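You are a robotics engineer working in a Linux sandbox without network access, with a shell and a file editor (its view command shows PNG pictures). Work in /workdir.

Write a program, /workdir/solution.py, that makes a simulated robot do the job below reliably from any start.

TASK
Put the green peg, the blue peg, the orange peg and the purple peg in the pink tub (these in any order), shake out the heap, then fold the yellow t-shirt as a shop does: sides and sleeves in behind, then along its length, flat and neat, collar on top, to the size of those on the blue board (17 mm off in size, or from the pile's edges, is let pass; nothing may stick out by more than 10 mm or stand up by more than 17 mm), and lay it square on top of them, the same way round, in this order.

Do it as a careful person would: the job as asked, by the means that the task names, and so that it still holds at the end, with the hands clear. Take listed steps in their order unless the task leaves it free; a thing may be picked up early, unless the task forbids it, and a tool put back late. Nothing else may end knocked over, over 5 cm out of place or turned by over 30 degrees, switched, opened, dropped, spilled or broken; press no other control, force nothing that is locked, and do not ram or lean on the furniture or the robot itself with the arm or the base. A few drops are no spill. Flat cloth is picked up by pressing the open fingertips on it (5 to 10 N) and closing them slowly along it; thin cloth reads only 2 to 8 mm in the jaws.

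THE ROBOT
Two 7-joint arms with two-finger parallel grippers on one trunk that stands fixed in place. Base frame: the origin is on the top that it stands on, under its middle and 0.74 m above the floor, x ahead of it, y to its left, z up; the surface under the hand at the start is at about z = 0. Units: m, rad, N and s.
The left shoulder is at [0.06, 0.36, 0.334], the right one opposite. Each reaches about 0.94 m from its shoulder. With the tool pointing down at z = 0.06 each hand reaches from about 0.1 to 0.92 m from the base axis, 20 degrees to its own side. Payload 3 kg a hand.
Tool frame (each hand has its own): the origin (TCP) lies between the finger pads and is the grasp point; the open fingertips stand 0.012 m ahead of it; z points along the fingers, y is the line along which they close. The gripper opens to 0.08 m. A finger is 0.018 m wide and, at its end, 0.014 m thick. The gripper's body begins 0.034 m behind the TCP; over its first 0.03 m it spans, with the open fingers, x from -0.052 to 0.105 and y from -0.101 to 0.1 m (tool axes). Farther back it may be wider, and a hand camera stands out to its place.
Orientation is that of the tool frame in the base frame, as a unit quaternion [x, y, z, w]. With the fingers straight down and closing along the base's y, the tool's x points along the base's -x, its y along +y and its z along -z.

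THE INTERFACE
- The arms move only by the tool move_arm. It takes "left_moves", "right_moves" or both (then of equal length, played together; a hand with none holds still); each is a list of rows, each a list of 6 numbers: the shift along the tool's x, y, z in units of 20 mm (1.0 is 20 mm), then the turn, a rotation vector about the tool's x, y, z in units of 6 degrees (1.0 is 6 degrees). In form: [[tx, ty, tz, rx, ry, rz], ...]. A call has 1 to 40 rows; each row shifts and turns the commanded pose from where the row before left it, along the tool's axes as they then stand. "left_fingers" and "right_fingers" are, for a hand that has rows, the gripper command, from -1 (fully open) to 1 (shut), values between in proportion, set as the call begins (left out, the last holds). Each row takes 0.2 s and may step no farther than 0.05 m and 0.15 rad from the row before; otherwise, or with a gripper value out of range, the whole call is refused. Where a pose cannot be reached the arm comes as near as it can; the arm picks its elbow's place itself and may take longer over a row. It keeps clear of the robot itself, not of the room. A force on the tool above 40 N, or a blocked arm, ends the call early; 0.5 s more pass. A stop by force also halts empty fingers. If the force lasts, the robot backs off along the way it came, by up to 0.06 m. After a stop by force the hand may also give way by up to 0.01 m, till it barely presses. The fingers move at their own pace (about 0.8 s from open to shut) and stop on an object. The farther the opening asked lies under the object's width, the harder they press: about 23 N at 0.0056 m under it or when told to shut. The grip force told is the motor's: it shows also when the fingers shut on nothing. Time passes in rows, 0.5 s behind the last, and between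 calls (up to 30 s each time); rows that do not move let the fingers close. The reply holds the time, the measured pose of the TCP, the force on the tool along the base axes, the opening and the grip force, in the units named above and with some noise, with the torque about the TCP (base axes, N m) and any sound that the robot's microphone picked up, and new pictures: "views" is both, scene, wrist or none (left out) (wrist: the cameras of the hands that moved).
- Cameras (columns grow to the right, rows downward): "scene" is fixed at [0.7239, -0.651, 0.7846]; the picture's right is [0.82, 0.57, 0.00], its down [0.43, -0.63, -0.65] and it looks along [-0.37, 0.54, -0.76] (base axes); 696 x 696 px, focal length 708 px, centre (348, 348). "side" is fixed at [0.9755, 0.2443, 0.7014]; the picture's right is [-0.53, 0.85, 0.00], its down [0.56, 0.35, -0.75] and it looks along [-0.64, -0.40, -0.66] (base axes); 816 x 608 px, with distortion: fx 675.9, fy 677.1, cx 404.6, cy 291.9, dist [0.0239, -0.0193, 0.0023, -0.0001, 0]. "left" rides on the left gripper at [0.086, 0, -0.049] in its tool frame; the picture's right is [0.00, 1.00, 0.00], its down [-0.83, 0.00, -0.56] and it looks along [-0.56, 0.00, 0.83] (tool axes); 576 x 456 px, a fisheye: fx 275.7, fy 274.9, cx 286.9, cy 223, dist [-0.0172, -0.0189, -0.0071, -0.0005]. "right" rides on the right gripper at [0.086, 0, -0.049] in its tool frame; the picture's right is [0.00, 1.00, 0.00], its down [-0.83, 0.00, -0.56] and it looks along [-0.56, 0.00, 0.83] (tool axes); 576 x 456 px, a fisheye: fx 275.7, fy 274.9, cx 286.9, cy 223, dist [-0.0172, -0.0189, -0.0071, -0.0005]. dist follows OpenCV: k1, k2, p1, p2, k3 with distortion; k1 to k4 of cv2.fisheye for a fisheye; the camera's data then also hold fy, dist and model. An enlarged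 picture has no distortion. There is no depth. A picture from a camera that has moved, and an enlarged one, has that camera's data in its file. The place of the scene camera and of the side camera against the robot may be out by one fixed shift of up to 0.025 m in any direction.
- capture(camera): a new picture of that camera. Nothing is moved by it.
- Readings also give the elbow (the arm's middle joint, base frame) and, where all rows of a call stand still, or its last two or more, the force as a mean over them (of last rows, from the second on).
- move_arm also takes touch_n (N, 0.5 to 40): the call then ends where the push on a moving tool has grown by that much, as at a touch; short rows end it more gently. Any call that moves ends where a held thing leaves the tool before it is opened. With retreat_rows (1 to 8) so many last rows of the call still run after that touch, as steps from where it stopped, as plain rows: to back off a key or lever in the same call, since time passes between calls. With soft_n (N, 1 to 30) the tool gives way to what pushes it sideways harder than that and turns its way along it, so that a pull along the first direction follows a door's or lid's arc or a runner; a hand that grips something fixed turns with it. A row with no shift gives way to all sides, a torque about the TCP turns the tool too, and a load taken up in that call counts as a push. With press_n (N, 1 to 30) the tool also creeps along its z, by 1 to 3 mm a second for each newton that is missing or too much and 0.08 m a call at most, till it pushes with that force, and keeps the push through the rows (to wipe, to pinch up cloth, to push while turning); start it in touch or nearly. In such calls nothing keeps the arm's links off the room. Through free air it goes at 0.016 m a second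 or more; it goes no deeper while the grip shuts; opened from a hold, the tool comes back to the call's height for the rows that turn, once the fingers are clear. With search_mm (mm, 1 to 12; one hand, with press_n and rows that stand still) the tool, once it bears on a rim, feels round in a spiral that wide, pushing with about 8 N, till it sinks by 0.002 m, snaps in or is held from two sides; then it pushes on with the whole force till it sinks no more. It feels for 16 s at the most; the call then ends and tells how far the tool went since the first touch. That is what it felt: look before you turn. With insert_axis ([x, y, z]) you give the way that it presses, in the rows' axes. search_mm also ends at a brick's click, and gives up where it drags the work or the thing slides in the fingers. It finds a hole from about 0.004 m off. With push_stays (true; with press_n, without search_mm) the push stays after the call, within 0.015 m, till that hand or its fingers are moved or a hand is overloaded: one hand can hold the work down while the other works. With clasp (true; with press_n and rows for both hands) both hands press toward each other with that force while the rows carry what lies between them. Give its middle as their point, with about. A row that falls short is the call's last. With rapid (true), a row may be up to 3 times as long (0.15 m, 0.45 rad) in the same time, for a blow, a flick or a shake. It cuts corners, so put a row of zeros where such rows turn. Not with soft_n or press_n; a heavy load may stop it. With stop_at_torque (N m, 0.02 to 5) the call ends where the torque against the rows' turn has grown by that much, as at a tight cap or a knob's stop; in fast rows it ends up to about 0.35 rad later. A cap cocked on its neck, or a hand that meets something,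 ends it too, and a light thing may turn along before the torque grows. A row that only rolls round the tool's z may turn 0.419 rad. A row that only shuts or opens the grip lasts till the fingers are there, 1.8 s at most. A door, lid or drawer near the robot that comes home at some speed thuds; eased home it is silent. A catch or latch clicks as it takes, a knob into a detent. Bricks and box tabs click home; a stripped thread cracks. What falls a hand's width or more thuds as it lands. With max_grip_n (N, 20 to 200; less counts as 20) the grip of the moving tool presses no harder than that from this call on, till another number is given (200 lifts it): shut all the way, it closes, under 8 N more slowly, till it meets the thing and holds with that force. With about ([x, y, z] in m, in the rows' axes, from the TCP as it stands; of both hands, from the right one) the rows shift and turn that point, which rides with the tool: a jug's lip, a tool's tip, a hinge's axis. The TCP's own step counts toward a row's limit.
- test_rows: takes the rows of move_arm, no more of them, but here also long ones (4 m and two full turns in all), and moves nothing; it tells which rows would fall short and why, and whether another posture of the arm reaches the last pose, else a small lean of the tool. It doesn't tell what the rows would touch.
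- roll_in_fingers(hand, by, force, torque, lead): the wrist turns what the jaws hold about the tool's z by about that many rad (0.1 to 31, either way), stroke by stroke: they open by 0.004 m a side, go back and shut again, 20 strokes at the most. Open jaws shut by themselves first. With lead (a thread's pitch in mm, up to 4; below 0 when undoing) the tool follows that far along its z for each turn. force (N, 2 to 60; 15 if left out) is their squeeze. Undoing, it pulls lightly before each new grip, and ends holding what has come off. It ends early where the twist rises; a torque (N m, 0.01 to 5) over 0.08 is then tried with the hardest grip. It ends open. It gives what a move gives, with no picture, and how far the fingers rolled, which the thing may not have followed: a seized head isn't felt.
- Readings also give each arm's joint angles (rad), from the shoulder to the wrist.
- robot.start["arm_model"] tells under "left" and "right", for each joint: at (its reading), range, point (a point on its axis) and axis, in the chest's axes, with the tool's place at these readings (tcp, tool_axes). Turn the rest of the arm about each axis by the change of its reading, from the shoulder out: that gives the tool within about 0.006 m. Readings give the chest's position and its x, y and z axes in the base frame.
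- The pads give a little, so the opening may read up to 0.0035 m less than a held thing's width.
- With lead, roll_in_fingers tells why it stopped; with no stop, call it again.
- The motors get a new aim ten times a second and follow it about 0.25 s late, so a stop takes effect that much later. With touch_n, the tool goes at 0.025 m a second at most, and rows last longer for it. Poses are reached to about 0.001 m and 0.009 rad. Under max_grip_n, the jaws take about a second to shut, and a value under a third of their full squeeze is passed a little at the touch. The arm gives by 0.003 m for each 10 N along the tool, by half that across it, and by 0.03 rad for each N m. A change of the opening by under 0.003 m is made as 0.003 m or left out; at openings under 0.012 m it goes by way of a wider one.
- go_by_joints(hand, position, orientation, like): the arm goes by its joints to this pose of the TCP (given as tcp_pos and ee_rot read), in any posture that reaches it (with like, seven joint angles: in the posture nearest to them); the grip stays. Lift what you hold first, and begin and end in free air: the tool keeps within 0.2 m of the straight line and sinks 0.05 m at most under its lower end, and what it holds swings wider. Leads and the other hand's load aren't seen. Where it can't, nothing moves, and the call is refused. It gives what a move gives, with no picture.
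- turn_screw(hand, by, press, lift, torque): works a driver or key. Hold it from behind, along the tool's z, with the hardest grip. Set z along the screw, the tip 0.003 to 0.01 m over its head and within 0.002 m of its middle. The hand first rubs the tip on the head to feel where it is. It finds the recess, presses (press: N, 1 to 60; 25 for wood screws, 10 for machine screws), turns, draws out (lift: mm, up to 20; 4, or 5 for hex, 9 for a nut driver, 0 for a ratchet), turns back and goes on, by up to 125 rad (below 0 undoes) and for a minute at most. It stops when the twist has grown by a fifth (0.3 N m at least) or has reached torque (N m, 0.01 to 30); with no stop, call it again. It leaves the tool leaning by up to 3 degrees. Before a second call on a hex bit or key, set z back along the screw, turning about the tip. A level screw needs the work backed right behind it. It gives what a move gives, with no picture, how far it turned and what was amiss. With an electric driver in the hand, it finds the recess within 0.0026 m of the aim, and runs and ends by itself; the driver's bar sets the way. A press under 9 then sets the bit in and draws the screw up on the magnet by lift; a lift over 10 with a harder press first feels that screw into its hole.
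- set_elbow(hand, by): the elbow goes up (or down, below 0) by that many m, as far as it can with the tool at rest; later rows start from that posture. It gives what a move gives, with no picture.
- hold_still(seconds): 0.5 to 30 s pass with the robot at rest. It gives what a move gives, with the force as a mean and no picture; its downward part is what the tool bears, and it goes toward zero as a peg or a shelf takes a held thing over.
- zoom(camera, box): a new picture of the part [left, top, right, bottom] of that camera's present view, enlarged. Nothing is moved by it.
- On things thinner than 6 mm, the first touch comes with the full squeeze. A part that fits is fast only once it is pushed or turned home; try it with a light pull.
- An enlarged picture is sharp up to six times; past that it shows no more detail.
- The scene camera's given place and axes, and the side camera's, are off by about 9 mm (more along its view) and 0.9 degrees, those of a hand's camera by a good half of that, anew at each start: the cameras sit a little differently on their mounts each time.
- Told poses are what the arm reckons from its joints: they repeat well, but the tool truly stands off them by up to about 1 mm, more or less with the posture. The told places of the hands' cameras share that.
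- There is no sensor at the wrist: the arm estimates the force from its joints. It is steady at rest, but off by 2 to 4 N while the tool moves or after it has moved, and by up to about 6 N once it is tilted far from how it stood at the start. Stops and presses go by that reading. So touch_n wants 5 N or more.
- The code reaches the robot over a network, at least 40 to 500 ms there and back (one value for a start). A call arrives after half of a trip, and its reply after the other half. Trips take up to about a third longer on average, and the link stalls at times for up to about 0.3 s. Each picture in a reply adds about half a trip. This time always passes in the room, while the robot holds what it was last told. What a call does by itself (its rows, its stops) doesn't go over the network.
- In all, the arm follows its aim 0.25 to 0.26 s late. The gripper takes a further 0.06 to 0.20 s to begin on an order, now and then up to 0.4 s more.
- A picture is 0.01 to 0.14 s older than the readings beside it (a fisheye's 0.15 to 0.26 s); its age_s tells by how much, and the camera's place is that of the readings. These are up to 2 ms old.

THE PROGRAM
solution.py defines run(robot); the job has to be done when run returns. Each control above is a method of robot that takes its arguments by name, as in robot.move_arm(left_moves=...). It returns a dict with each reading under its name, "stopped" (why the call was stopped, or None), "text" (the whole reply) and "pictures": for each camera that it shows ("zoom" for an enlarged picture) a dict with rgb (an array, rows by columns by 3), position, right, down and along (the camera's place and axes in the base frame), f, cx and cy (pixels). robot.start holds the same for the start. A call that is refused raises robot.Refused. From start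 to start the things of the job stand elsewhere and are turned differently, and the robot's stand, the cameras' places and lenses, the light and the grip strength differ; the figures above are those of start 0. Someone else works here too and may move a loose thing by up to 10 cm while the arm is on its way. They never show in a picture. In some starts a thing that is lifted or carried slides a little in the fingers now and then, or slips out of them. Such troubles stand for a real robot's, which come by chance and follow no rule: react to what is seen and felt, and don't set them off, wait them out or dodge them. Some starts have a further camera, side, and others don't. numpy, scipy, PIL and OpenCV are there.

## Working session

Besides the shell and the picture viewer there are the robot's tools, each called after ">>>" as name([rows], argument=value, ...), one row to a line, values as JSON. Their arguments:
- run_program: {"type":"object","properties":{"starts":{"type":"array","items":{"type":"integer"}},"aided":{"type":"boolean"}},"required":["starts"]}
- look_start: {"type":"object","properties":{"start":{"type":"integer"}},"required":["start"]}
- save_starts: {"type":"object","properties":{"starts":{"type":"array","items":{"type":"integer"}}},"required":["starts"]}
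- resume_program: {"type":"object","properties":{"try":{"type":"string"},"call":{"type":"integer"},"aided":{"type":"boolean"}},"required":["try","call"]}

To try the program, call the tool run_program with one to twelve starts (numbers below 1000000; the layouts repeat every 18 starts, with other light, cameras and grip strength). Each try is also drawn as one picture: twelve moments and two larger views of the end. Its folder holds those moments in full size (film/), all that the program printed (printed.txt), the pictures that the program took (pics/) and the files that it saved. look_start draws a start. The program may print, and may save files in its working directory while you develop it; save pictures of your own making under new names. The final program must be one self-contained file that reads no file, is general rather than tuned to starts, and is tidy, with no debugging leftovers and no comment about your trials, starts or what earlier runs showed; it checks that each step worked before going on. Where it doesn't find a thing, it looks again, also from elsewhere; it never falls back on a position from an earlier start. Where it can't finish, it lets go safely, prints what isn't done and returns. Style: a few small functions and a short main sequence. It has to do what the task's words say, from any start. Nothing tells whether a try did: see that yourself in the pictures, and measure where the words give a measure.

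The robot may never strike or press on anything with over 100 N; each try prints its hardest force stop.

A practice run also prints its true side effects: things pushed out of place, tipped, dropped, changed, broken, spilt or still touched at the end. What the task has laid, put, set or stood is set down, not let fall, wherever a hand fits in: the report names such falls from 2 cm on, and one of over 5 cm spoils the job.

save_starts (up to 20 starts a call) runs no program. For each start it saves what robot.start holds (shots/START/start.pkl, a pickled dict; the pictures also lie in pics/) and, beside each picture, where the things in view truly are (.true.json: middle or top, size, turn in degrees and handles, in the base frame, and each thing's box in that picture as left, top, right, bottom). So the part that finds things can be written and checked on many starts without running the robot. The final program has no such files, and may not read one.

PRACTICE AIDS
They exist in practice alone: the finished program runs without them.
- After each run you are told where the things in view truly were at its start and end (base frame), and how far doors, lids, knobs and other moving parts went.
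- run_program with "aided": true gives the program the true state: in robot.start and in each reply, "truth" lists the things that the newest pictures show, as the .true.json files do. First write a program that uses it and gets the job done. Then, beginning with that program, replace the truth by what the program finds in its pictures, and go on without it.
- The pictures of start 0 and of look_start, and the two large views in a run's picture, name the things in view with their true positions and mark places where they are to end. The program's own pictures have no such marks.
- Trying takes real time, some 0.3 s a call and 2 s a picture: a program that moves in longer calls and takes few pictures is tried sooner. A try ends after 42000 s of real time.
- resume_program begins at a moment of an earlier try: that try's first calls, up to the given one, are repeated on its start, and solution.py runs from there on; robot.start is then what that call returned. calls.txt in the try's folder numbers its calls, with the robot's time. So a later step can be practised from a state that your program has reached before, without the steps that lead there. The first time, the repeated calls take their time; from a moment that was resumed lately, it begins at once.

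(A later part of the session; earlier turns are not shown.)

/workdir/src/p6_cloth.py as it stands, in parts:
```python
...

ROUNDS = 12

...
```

>>> run_program(starts=[468,470,471,474,480,484,469,478,473,479,481,485])

```text
start 468: the program ran to its end; ended at 341 s after 122 calls; force stops 0; side effects: none; picture: runs/042_start468/film.png
truly, at the start (base frame, m): green peg middle [0.622, 0.008, 0.009], turned 157.0 degrees; tub top [0.553, -0.319, 0.004], turned 114.0 degrees; blue peg middle [0.556, 0.096, 0.009], turned 135.0 degrees; orange peg middle [0.479, 0.177, 0.009], turned 149.0 degrees; purple peg middle [0.545, -0.037, 0.009], turned -84.0 degrees; yellow t-shirt middle [0.464, -0.528, 0.032], its own corners (two of the hem, then the upper outer ends) [[0.522, -0.473, 0.001], [0.471, -0.526, 0.001], [0.362, -0.484, 0.001], [0.555, -0.551, 0.001]], the middle of its top edge [0.385, -0.565, 0.005], 21% lying open; pink tub middle [0.553, -0.319, 0.028], turned 114.0 degrees; folded white t-shirt middle [0.262, 0.258, 0.039], turned 135.0 degrees
truly, at the end (base frame, m): green peg middle [0.534, -0.308, 0.013], turned 68.0 degrees; tub top [0.553, -0.319, 0.004], turned 114.0 degrees; blue peg middle [0.565, -0.332, 0.013], turned 69.0 degrees; orange peg middle [0.547, -0.334, 0.03], turned 158.0 degrees; purple peg middle [0.558, -0.302, 0.03], turned -20.0 degrees; yellow t-shirt middle [0.265, 0.258, 0.063], its own corners (two of the hem, then the upper outer ends) [[0.234, 0.169, 0.054], [0.193, 0.208, 0.053], [0.233, 0.232, 0.059], [0.213, 0.256, 0.066]], the middle of its top edge [0.182, 0.183, 0.052], 26% lying open; pink tub middle [0.553, -0.319, 0.028], turned 114.0 degrees
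Done.

start 470: the program ran to its end; ended at 409 s after 130 calls; force stops 0; side effects: none; picture: runs/042_start470/film.png
truly, at the start (base frame, m): green peg middle [0.625, 0.03, 0.009], turned 109.0 degrees; tub top [0.584, -0.331, 0.004], turned 142.0 degrees; blue peg middle [0.423, -0.004, 0.009], turned -14.0 degrees; orange peg middle [0.475, 0.162, 0.009], turned 157.0 degrees; purple peg middle [0.534, -0.005, 0.009], turned 109.0 degrees; yellow t-shirt middle [0.521, -0.531, 0.032], its own corners (two of the hem, then the upper outer ends) [[0.567, -0.466, 0.001], [0.527, -0.528, 0.001], [0.412, -0.508, 0.001], [0.615, -0.536, 0.001]], the middle of its top edge [0.45, -0.583, 0.005], 20% lying open; pink tub middle [0.584, -0.331, 0.028], turned 142.0 degrees; washing basin middle [0.795, -0.237, 0.03], turned 134.0 degrees
truly, at the end (base frame, m): green peg middle [0.565, -0.333, 0.013], turned 100.0 degrees; tub top [0.584, -0.331, 0.004], turned 142.0 degrees; blue peg middle [0.599, -0.328, 0.013], turned -82.0 degrees; orange peg middle [0.587, -0.347, 0.03], turned -173.0 degrees; purple peg middle [0.582, -0.319, 0.03], turned -173.0 degrees; yellow t-shirt middle [0.241, 0.215, 0.062], its own corners (two of the hem, then the upper outer ends) [[0.208, 0.138, 0.053], [0.162, 0.188, 0.053], [0.195, 0.202, 0.059], [0.195, 0.221, 0.071]], the middle of its top edge [0.142, 0.146, 0.051], 28% lying open; pink tub middle [0.584, -0.331, 0.028], turned 142.0 degrees
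Done.

start 471: the program ran to its end; ended at 359 s after 123 calls; force stops 0; side effects: none; picture: runs/042_start471/film.png
truly, at the start (base frame, m): green peg middle [0.543, -0.052, 0.009], turned 146.0 degrees; tub top [0.489, -0.373, 0.004], turned 153.0 degrees; blue peg middle [0.47, 0.006, 0.009], turned 152.0 degrees; orange peg middle [0.388, 0.094, 0.009], turned 28.0 degrees; purple peg middle [0.477, -0.124, 0.009], turned 151.0 degrees; yellow t-shirt middle [0.453, -0.627, 0.032], its own corners (two of the hem, then the upper outer ends) [[0.504, -0.566, 0.001], [0.46, -0.625, 0.001], [0.347, -0.595, 0.001], [0.546, -0.64, 0.001]], the middle of its top edge [0.378, -0.672, 0.005], 21% lying open; pink tub middle [0.489, -0.373, 0.028], turned 153.0 degrees; washing basin middle [0.679, -0.221, 0.03], turned 135.0 degrees
truly, at the end (base frame, m): green peg middle [0.483, -0.352, 0.013], turned -161.0 degrees; tub top [0.489, -0.373, 0.004], turned 153.0 degrees; blue peg middle [0.493, -0.383, 0.013], turned -158.0 degrees; orange peg middle [0.466, -0.375, 0.03], turned 104.0 degrees; purple peg middle [0.504, -0.367, 0.03], turned 109.0 degrees; yellow t-shirt middle [0.175, 0.154, 0.064], its own corners (two of the hem, then the upper outer ends) [[0.128, 0.11, 0.051], [0.093, 0.132, 0.053], [0.155, 0.141, 0.06], [0.14, 0.175, 0.066]], the middle of its top edge [0.081, 0.103, 0.051], 26% lying open; pink tub middle [0.489, -0.373, 0.028], turned 153.0 degrees
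Done.

start 474: the program ran to its end; ended at 603 s after 207 calls; force stops 0; side effects: none; picture: runs/042_start474/film.png
truly, at the start (base frame, m): green peg middle [0.616, 0.001, 0.009], turned -47.0 degrees; tub top [0.553, -0.306, 0.004], turned 157.0 degrees; blue peg middle [0.559, 0.077, 0.009], turned 140.0 degrees; orange peg middle [0.482, 0.179, 0.009], turned 121.0 degrees; purple peg middle [0.516, -0.062, 0.009], turned -93.0 degrees; yellow t-shirt middle [0.525, -0.53, 0.032], its own corners (two of the hem, then the upper outer ends) [[0.579, -0.472, 0.001], [0.532, -0.528, 0.001], [0.421, -0.493, 0.001], [0.618, -0.548, 0.001]], the middle of its top edge [0.448, -0.572, 0.005], 21% lying open; washing basin middle [0.736, -0.202, 0.03], turned 133.0 degrees; pink tub middle [0.553, -0.306, 0.028], turned 157.0 degrees
truly, at the end (base frame, m): green peg middle [0.544, -0.284, 0.013], turned 22.0 degrees; tub top [0.553, -0.306, 0.004], turned 157.0 degrees; blue peg middle [0.559, -0.317, 0.013], turned -157.0 degrees; orange peg middle [0.532, -0.311, 0.03], turned 110.0 degrees; purple peg middle [0.568, -0.299, 0.03], turned -68.0 degrees; yellow t-shirt middle [0.38, -0.062, 0.005], its own corners (two of the hem, then the upper outer ends) [[0.639, -0.023, 0.002], [0.436, 0.198, 0.003], [0.21, -0.011, 0.007], [0.438, -0.232, 0.001]], the middle of its top edge [0.241, -0.205, 0.002], 93% lying open; pink tub middle [0.553, -0.306, 0.028], turned 157.0 degrees
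Looking again: a place is out of reach.
Not done: the job was broken off: the shirt isn't folded and on the pile.

start 480: the program ran to its end; ended at 403 s after 135 calls; force stops 0; side effects: none; picture: runs/042_start480/film.png
truly, at the start (base frame, m): green peg middle [0.612, 0.007, 0.009], turned 130.0 degrees; tub top [0.595, -0.343, 0.004], turned 138.0 degrees; blue peg middle [0.549, 0.079, 0.009], turned 134.0 degrees; orange peg middle [0.504, 0.159, 0.009], turned 116.0 degrees; purple peg middle [0.48, -0.018, 0.009], turned 150.0 degrees; yellow t-shirt middle [0.51, -0.508, 0.032], its own corners (two of the hem, then the upper outer ends) [[0.561, -0.447, 0.001], [0.517, -0.505, 0.001], [0.404, -0.475, 0.001], [0.604, -0.52, 0.001]], the middle of its top edge [0.436, -0.553, 0.005], 21% lying open; pink tub middle [0.595, -0.343, 0.028], turned 138.0 degrees; washing basin middle [0.737, -0.17, 0.03], turned 144.0 degrees
truly, at the end (base frame, m): green peg middle [0.573, -0.343, 0.013], turned 89.0 degrees; tub top [0.595, -0.342, 0.004], turned 138.0 degrees; blue peg middle [0.609, -0.343, 0.013], turned 90.0 degrees; orange peg middle [0.593, -0.361, 0.03], turned 178.0 degrees; purple peg middle [0.596, -0.323, 0.03], turned -180.0 degrees; yellow t-shirt middle [0.232, 0.206, 0.064], its own corners (two of the hem, then the upper outer ends) [[0.21, 0.162, 0.051], [0.133, 0.176, 0.053], [0.193, 0.169, 0.057], [0.181, 0.19, 0.078]], the middle of its top edge [0.134, 0.131, 0.05], 27% lying open; pink tub middle [0.595, -0.342, 0.028], turned 138.0 degrees
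Done.

start 484: the program ran to its end; ended at 355 s after 122 calls; force stops 0; side effects: none; picture: runs/042_start484/film.png
truly, at the start (base frame, m): green peg middle [0.611, 0.022, 0.009], turned 137.0 degrees; tub top [0.587, -0.328, 0.004], turned 129.0 degrees; blue peg middle [0.546, 0.091, 0.009], turned 153.0 degrees; orange peg middle [0.495, 0.165, 0.009], turned 122.0 degrees; purple peg middle [0.476, -0.064, 0.009], turned 123.0 degrees; yellow t-shirt middle [0.49, -0.551, 0.032], its own corners (two of the hem, then the upper outer ends) [[0.546, -0.494, 0.001], [0.497, -0.549, 0.001], [0.387, -0.511, 0.001], [0.583, -0.57, 0.001]], the middle of its top edge [0.413, -0.591, 0.005], 21% lying open; pink tub middle [0.587, -0.328, 0.028], turned 129.0 degrees; washing basin middle [0.749, -0.178, 0.03], turned 142.0 degrees
truly, at the end (base frame, m): green peg middle [0.572, -0.318, 0.013], turned 86.0 degrees; tub top [0.59, -0.328, 0.004], turned 130.0 degrees; blue peg middle [0.602, -0.333, 0.013], turned 83.0 degrees; orange peg middle [0.592, -0.348, 0.03], turned 173.0 degrees; purple peg middle [0.594, -0.309, 0.03], turned 174.0 degrees; yellow t-shirt middle [0.237, 0.228, 0.063], its own corners (two of the hem, then the upper outer ends) [[0.244, 0.143, 0.051], [0.191, 0.142, 0.054], [0.208, 0.195, 0.061], [0.197, 0.216, 0.07]], the middle of its top edge [0.201, 0.119, 0.051], 26% lying open; pink tub middle [0.59, -0.328, 0.028], turned 130.0 degrees
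Done.

start 469: the program ran to its end; ended at 356 s after 118 calls; force stops 0; side effects: ts shirt is still touched; picture: runs/042_start469/film.png
truly, at the start (base frame, m): green peg middle [0.619, 0.007, 0.009], turned 138.0 degrees; tub top [0.568, -0.321, 0.004], turned 136.0 degrees; blue peg middle [0.549, 0.101, 0.009], turned 73.0 degrees; orange peg middle [0.454, 0.172, 0.009], turned 146.0 degrees; purple peg middle [0.484, -0.02, 0.009], turned 153.0 degrees; yellow t-shirt middle [0.485, -0.524, 0.032], its own corners (two of the hem, then the upper outer ends) [[0.552, -0.481, 0.001], [0.492, -0.523, 0.001], [0.394, -0.46, 0.001], [0.57, -0.565, 0.001]], the middle of its top edge [0.4, -0.544, 0.005], 21% lying open; pink tub middle [0.568, -0.321, 0.028], turned 136.0 degrees; washing basin middle [0.732, -0.226, 0.03], turned 135.0 degrees
truly, at the end (base frame, m): green peg middle [0.548, -0.318, 0.013], turned 89.0 degrees; tub top [0.568, -0.321, 0.004], turned 136.0 degrees; blue peg middle [0.585, -0.319, 0.013], turned 90.0 degrees; orange peg middle [0.566, -0.339, 0.03], turned 179.0 degrees; purple peg middle [0.568, -0.303, 0.03], turned 180.0 degrees; yellow t-shirt middle [0.214, 0.235, 0.062], its own corners (two of the hem, then the upper outer ends) [[0.182, 0.154, 0.054], [0.125, 0.196, 0.055], [0.172, 0.204, 0.059], [0.169, 0.21, 0.065]], the middle of its top edge [0.176, 0.127, 0.051], 29% lying open; pink tub middle [0.568, -0.321, 0.028], turned 136.0 degrees
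Not done: the shirt is 18 mm off the size of the others.

start 478: the program ran to its end; ended at 372 s after 113 calls; force stops 0; side effects: none; picture: runs/042_start478/film.png
truly, at the start (base frame, m): green peg middle [0.634, 0.022, 0.009], turned 121.0 degrees; tub top [0.548, -0.318, 0.004], turned 153.0 degrees; blue peg middle [0.563, 0.077, 0.009], turned 146.0 degrees; orange peg middle [0.465, 0.151, 0.009], turned 137.0 degrees; purple peg middle [0.494, -0.081, 0.009], turned 10.0 degrees; yellow t-shirt middle [0.487, -0.534, 0.032], its own corners (two of the hem, then the upper outer ends) [[0.528, -0.466, 0.001], [0.493, -0.53, 0.001], [0.377, -0.518, 0.001], [0.582, -0.532, 0.001]], the middle of its top edge [0.421, -0.59, 0.005], 21% lying open; pink tub middle [0.548, -0.318, 0.028], turned 153.0 degrees; folded white t-shirt middle [0.239, 0.19, 0.039], turned 128.0 degrees
truly, at the end (base frame, m): green peg middle [0.539, -0.297, 0.013], turned -161.0 degrees; tub top [0.548, -0.318, 0.004], turned 153.0 degrees; blue peg middle [0.55, -0.329, 0.013], turned -160.0 degrees; orange peg middle [0.528, -0.321, 0.03], turned 108.0 degrees; purple peg middle [0.557, -0.299, 0.03], turned -71.0 degrees; yellow t-shirt middle [0.25, 0.199, 0.063], its own corners (two of the hem, then the upper outer ends) [[0.205, 0.12, 0.055], [0.172, 0.156, 0.055], [0.23, 0.17, 0.062], [0.224, 0.199, 0.068]], the middle of its top edge [0.158, 0.133, 0.051], 26% lying open; pink tub middle [0.548, -0.318, 0.028], turned 153.0 degrees
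truly, parts that move: brown carton back bottom flap turns from 90 (shut) to 0 (open) degrees: 0 at the start, 0 to 0 on the way, 0 at the end; brown carton front bottom flap turns from 90 (shut) to 0 (open) degrees: 0 at the start, 0 to 0 on the way, 0 at the end; brown carton left bottom flap turns from 90 (shut) to 0 (open) degrees: 0 at the start, 0 to 0 on the way, 0 at the end
Done.

start 473: the program ran to its end; ended at 393 s after 141 calls; force stops 0; side effects: none; picture: runs/042_start473/film.png
truly, at the start (base frame, m): green peg middle [0.662, 0.051, 0.009], turned -7.0 degrees; tub top [0.366, -0.13, 0.004], turned 103.0 degrees; blue peg middle [0.653, 0.136, 0.009], turned 80.0 degrees; orange peg middle [0.647, 0.281, 0.009], turned 115.0 degrees; purple peg middle [0.489, 0.083, 0.009], turned 91.0 degrees; yellow t-shirt middle [0.194, -0.167, 0.032], its own corners (two of the hem, then the upper outer ends) [[0.274, -0.163, 0.001], [0.201, -0.17, 0.001], [0.144, -0.068, 0.001], [0.25, -0.244, 0.001]], the middle of its top edge [0.11, -0.145, 0.005], 21% lying open; washing basin middle [0.584, -0.163, 0.03], turned 97.0 degrees; pink tub middle [0.366, -0.13, 0.028], turned 103.0 degrees
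truly, at the end (base frame, m): green peg middle [0.376, -0.113, 0.013], turned -34.0 degrees; tub top [0.366, -0.13, 0.004], turned 103.0 degrees; blue peg middle [0.357, -0.144, 0.013], turned 148.0 degrees; orange peg middle [0.346, -0.119, 0.03], turned 58.0 degrees; purple peg middle [0.377, -0.138, 0.03], turned 59.0 degrees; yellow t-shirt middle [0.55, 0.567, 0.063], its own corners (two of the hem, then the upper outer ends) [[0.467, 0.569, 0.051], [0.487, 0.625, 0.051], [0.51, 0.582, 0.06], [0.521, 0.607, 0.07]], the middle of its top edge [0.445, 0.603, 0.051], 28% lying open; folded white t-shirt middle [0.544, 0.567, 0.039], turned 73.0 degrees; folded red t-shirt middle [0.545, 0.563, 0.018], turned 71.0 degrees; laundry board middle [0.545, 0.563, 0.004], turned 72.0 degrees
Done.

start 479: the program ran to its end; ended at 501 s after 158 calls; force stops 0; side effects: none; picture: runs/042_start479/film.png
truly, at the start (base frame, m): green peg middle [0.618, 0.0, 0.009], turned 135.0 degrees; tub top [0.564, -0.328, 0.004], turned 144.0 degrees; blue peg middle [0.539, 0.123, 0.009], turned 24.0 degrees; orange peg middle [0.481, -0.003, 0.009], turned -164.0 degrees; purple peg middle [0.523, -0.102, 0.009], turned 113.0 degrees; yellow t-shirt middle [0.49, -0.533, 0.032], its own corners (two of the hem, then the upper outer ends) [[0.514, -0.458, 0.001], [0.495, -0.528, 0.001], [0.38, -0.545, 0.001], [0.581, -0.509, 0.001]], the middle of its top edge [0.439, -0.604, 0.005], 21% lying open; pink tub middle [0.564, -0.328, 0.028], turned 144.0 degrees; washing basin middle [0.726, -0.218, 0.03], turned 136.0 degrees
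truly, at the end (base frame, m): green peg middle [0.549, -0.323, 0.013], turned 100.0 degrees; tub top [0.564, -0.328, 0.004], turned 144.0 degrees; blue peg middle [0.578, -0.325, 0.013], turned 100.0 degrees; orange peg middle [0.417, -0.385, 0.009], turned 174.0 degrees; purple peg middle [0.553, -0.327, 0.03], turned 98.0 degrees; yellow t-shirt middle [0.213, 0.207, 0.061], its own corners (two of the hem, then the upper outer ends) [[0.215, 0.11, 0.057], [0.151, 0.14, 0.052], [0.17, 0.155, 0.064], [0.164, 0.173, 0.075]], the middle of its top edge [0.194, 0.096, 0.051], 29% lying open; pink tub middle [0.564, -0.328, 0.028], turned 144.0 degrees
Looking again: the tub has gone from its place.
Not done: the orange peg isn't in the tub.

start 481: the program ran to its end; ended at 447 s after 144 calls; force stops 0; side effects: none; picture: runs/042_start481/film.png
truly, at the start (base frame, m): green peg middle [0.635, 0.015, 0.009], turned 168.0 degrees; tub top [0.561, -0.334, 0.004], turned 138.0 degrees; blue peg middle [0.575, 0.07, 0.009], turned 82.0 degrees; orange peg middle [0.48, 0.144, 0.009], turned 126.0 degrees; purple peg middle [0.583, -0.033, 0.009], turned 155.0 degrees; yellow t-shirt middle [0.498, -0.54, 0.032], its own corners (two of the hem, then the upper outer ends) [[0.566, -0.501, 0.001], [0.505, -0.54, 0.001], [0.409, -0.474, 0.001], [0.581, -0.584, 0.001]], the middle of its top edge [0.412, -0.558, 0.005], 21% lying open; pink tub middle [0.561, -0.334, 0.028], turned 138.0 degrees; washing basin middle [0.726, -0.208, 0.03], turned 139.0 degrees
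truly, at the end (base frame, m): green peg middle [0.54, -0.337, 0.013], turned 94.0 degrees; tub top [0.561, -0.334, 0.004], turned 138.0 degrees; blue peg middle [0.577, -0.333, 0.013], turned 90.0 degrees; orange peg middle [0.562, -0.352, 0.03], turned -179.0 degrees; purple peg middle [0.563, -0.318, 0.03], turned 180.0 degrees; yellow t-shirt middle [0.241, 0.247, 0.062], its own corners (two of the hem, then the upper outer ends) [[0.237, 0.156, 0.054], [0.186, 0.184, 0.051], [0.205, 0.225, 0.061], [0.219, 0.221, 0.076]], the middle of its top edge [0.208, 0.131, 0.051], 29% lying open; pink tub middle [0.561, -0.334, 0.028], turned 138.0 degrees
Done.

start 485: the program ran to its end; ended at 346 s after 122 calls; force stops 0; side effects: none; picture: runs/042_start485/film.png
truly, at the start (base frame, m): green peg middle [0.629, 0.003, 0.009], turned 139.0 degrees; tub top [0.569, -0.323, 0.004], turned 146.0 degrees; blue peg middle [0.546, 0.092, 0.009], turned 144.0 degrees; orange peg middle [0.473, 0.163, 0.009], turned 125.0 degrees; purple peg middle [0.603, -0.031, 0.009], turned 139.0 degrees; yellow t-shirt middle [0.51, -0.549, 0.032], its own corners (two of the hem, then the upper outer ends) [[0.541, -0.476, 0.001], [0.516, -0.545, 0.001], [0.399, -0.549, 0.001], [0.604, -0.534, 0.001]], the middle of its top edge [0.452, -0.614, 0.005], 21% lying open; pink tub middle [0.569, -0.323, 0.028], turned 146.0 degrees
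truly, at the end (base frame, m): green peg middle [0.567, -0.3, 0.013], turned -169.0 degrees; tub top [0.569, -0.323, 0.004], turned 146.0 degrees; blue peg middle [0.572, -0.336, 0.013], turned -169.0 degrees; orange peg middle [0.551, -0.328, 0.03], turned 101.0 degrees; purple peg middle [0.582, -0.315, 0.03], turned 101.0 degrees; yellow t-shirt middle [0.211, 0.21, 0.064], its own corners (two of the hem, then the upper outer ends) [[0.157, 0.158, 0.057], [0.136, 0.192, 0.057], [0.176, 0.231, 0.061], [0.155, 0.203, 0.068]], the middle of its top edge [0.107, 0.153, 0.051], 26% lying open; pink tub middle [0.569, -0.323, 0.028], turned 146.0 degrees
Done.
```

```bash
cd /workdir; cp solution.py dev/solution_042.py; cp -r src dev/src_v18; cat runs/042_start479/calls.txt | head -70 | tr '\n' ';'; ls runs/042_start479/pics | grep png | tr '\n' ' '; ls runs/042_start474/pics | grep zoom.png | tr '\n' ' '
```

```text
1 3.3 s move_arm;2 7.0 s move_arm;3 11.4 s move_arm;4 16.9 s move_arm;5 20.8 s move_arm;6 28.5 s move_arm;7 30.0 s move_arm;8 31.7 s move_arm;9 33.4 s move_arm;10 36.4 s move_arm;11 38.3 s move_arm;12 40.7 s move_arm;13 43.3 s move_arm;14 45.4 s move_arm;15 49.2 s move_arm;16 50.9 s move_arm;17 52.5 s move_arm;18 54.2 s move_arm;19 57.6 s move_arm;20 59.5 s move_arm;21 61.9 s move_arm;22 64.8 s move_arm;23 66.8 s move_arm;24 70.8 s move_arm;25 72.3 s move_arm;26 73.9 s move_arm;27 75.4 s move_arm;28 78.5 s move_arm;29 80.3 s move_arm;30 84.3 s move_arm;31 86.5 s move_arm;32 88.0 s move_arm;33 89.6 s move_arm;34 95.7 s move_arm;35 99.6 s move_arm;36 105.1 s move_arm;37 109.4 s move_arm;38 113.2 s move_arm;39 120.0 s move_arm;40 121.5 s move_arm;41 123.1 s move_arm;42 124.8 s move_arm;43 127.3 s move_arm;44 129.1 s move_arm;45 131.6 s move_arm;46 134.0 s move_arm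;47 136.1 s move_arm;48 140.2 s move_arm;49 144.1 s move_arm;50 149.6 s move_arm;51 153.9 s move_arm;52 157.7 s move_arm;53 162.9 s move_arm;54 163.3 s zoom;55 166.3 s go_by_joints;56 173.7 s move_arm;57 174.1 s zoom;58 178.3 s move_arm;59 178.6 s test_rows;60 180.4 s move_arm;61 186.6 s move_arm;62 187.8 s move_arm;63 192.2 s move_arm;64 195.5 s move_arm;65 198.9 s move_arm;66 199.3 s zoom;67 204.4 s go_by_joints;68 211.6 s move_arm;69 212.9 s move_arm;70 217.0 s go_by_joints;000_left.png 000_right.png 000_scene.png 000_side.png 001_left.png 001_right.png 002_left.png 002_right.png 004_left.png 004_right.png 005_left.png 005_right.png 007_left.png 007_right.png 008_left.png 008_right.png 013_right.png 015_right.png 020_left.png 020_right.png 026_right.png 027_right.png 033_left.png 033_right.png 038_right.png 040_right.png 047_left.png 047_right.png 049_left.png 049_right.png 050_left.png 050_right.png 052_left.png 052_right.png 053_left.png 053_right.png 055_left.png 055_right.png 060_right.png 062_right.png 067_left.png 067_right.png 068_left.png 068_right.png 070_left.png 070_right.png 071_left.png 071_right.png 073_left.png 073_right.png 074_left.png 074_right.png 076_zoom.png 078_left.png 078_right.png 080_zoom.png 089_left.png 089_right.png 091_zoom.png 115_left.png 115_right.png 116_zoom.png 131_left.png 131_right.png 132_zoom.png 140_left.png 140_right.png 141_zoom.png 151_left.png 151_right.png 152_zoom.png 154_left.png 154_right.png 155_zoom.png 176_left.png 176_right.png 177_zoom.png 196_left.png 196_right.png 197_zoom.png 058_zoom.png 061_zoom.png 071_zoom.png 088_zoom.png 103_zoom.png 113_zoom.png 123_zoom.png 126_zoom.png 162_zoom.png 173_zoom.png 189_zoom.png 206_zoom.png 220_zoom.png 235_zoom.png 
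```

View /workdir/runs/042_start479/film.png

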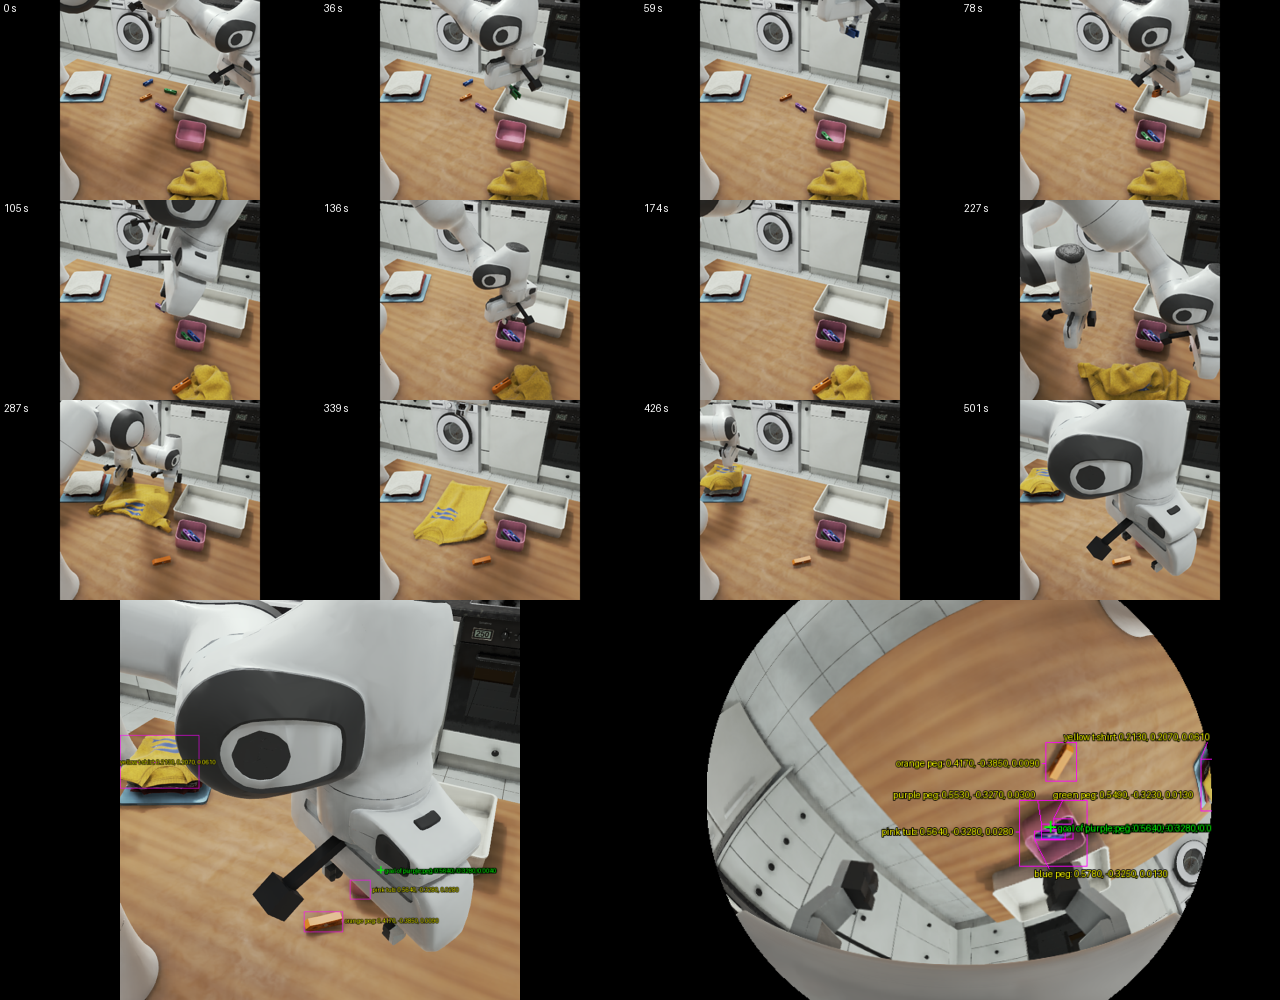

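View /workdir/runs/042_start474/film.png

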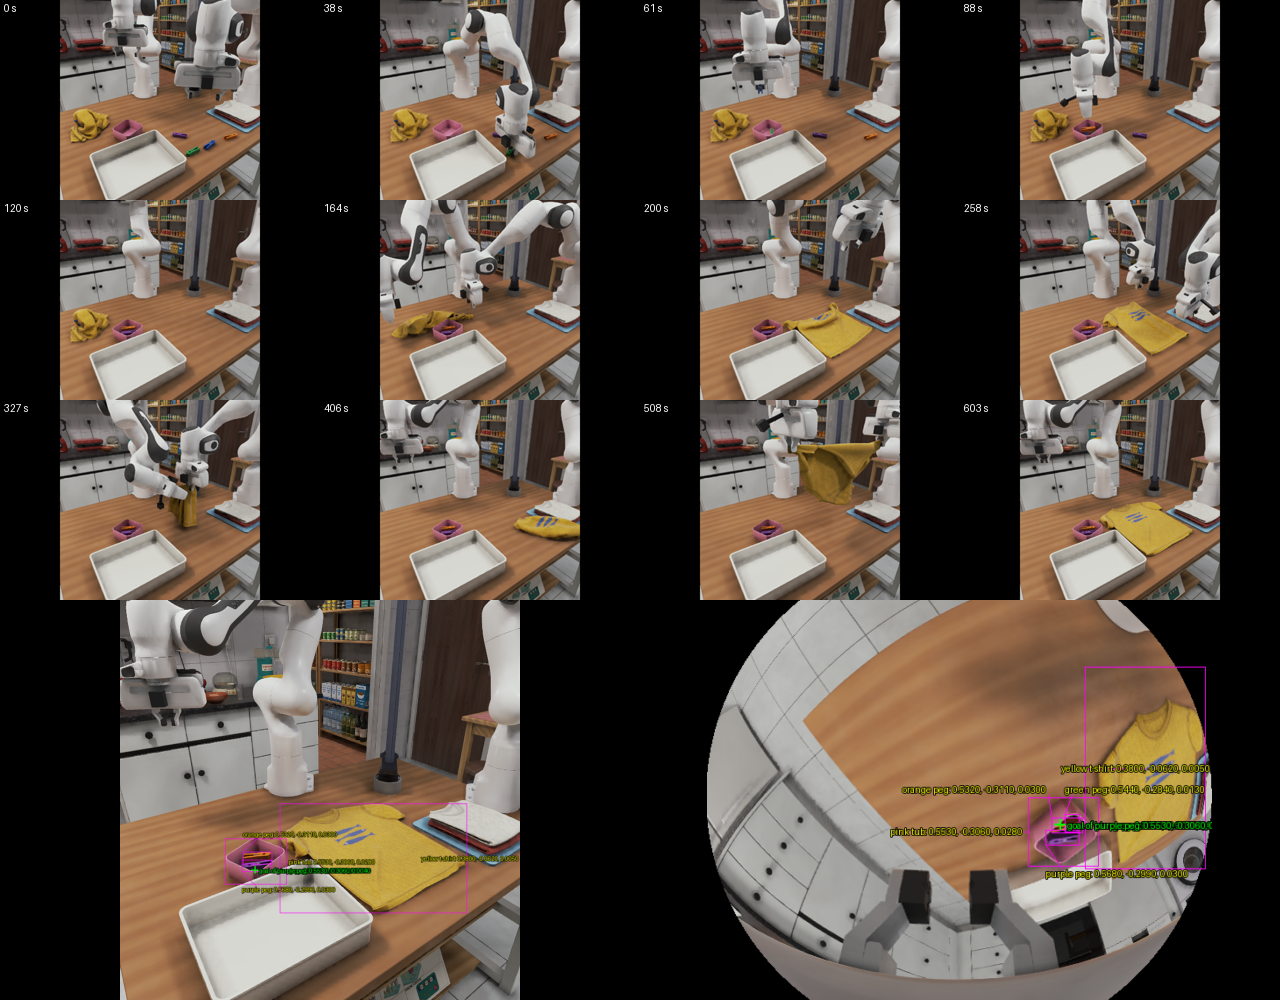

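```bash
cd /workdir; sed -i 's/^ROUNDS = 12$/ROUNDS = 20/' src/p6_cloth.py; bash dev/mk.sh; diff dev/solution_042.py solution.py; python -c "import solution; print('ok')"; cd dev; OMP_NUM_THREADS=1 timeout 30 python t_tidy.py 4 last $(cd ../runs; ls -d 042_start* | grep -v 474)
```

```text
1436 solution.py
1380c1380
< ROUNDS = 12
---
> ROUNDS = 20
ok
042_start468 152 u [-116.  104.] v [-92.  84.] size [220. 176.] pile [224. 184.]
042_start469 151 u [-106.  120.] v [-102.  100.] size [226. 202.] pile [224. 184.]
042_start470 164 u [-118.  124.] v [-98.  98.] size [242. 196.] pile [232. 192.]
042_start471 153 u [-114.  108.] v [-96.  80.] size [222. 176.] pile [226. 186.]
042_start473 173 u [-114.  108.] v [ 34. 228.] size [222. 194.] pile [228. 188.]
042_start478 146 u [-110.  120.] v [-86.  92.] size [230. 178.] pile [228. 188.]
042_start479 197 u [-118.  114.] v [-100.   96.] size [232. 196.] pile [224. 186.]
042_start480 168 u [-116.  114.] v [-90.  90.] size [230. 180.] pile [228. 188.]
042_start481 179 u [-114.  118.] v [-100.   86.] size [232. 186.] pile [224. 184.]
042_start484 154 u [-116.  122.] v [-88.  92.] size [238. 180.] pile [226. 186.]
042_start485 152 u [-118.  120.] v [-92.  96.] size [238. 188.] pile [232. 190.]
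```

View /workdir/dev/v/a.jpg

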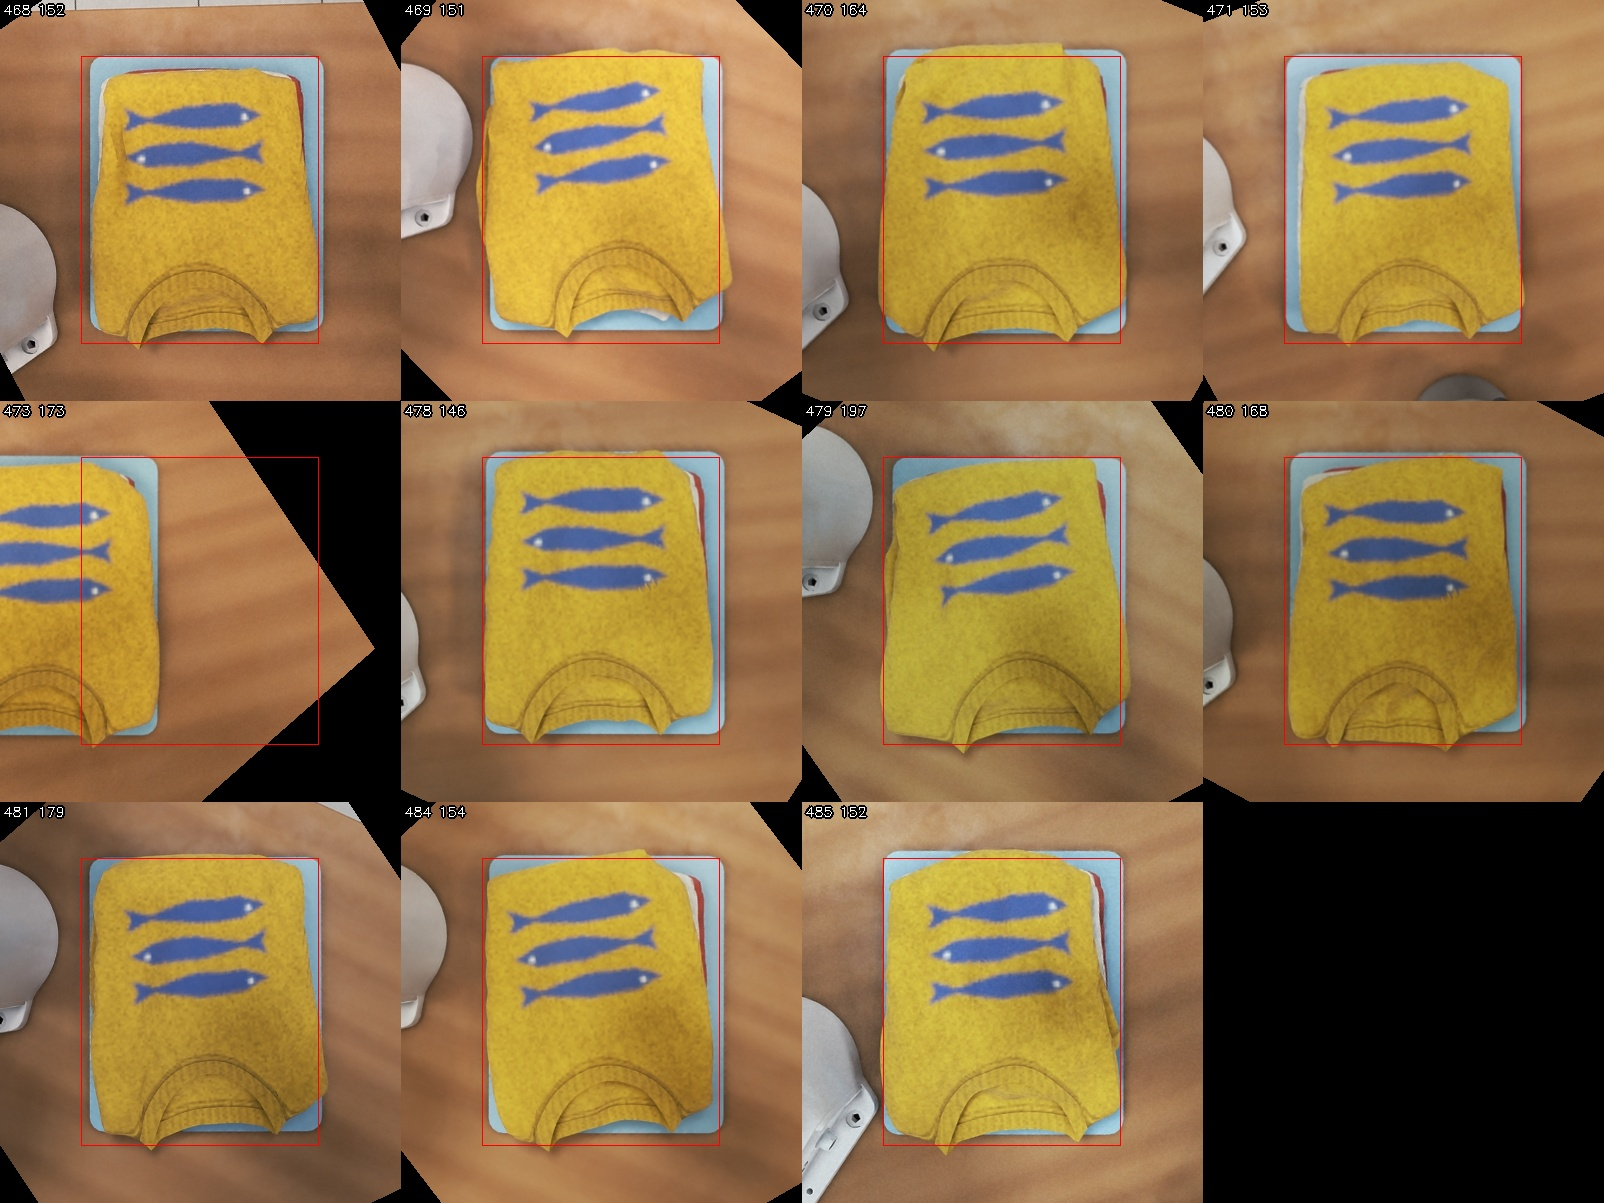

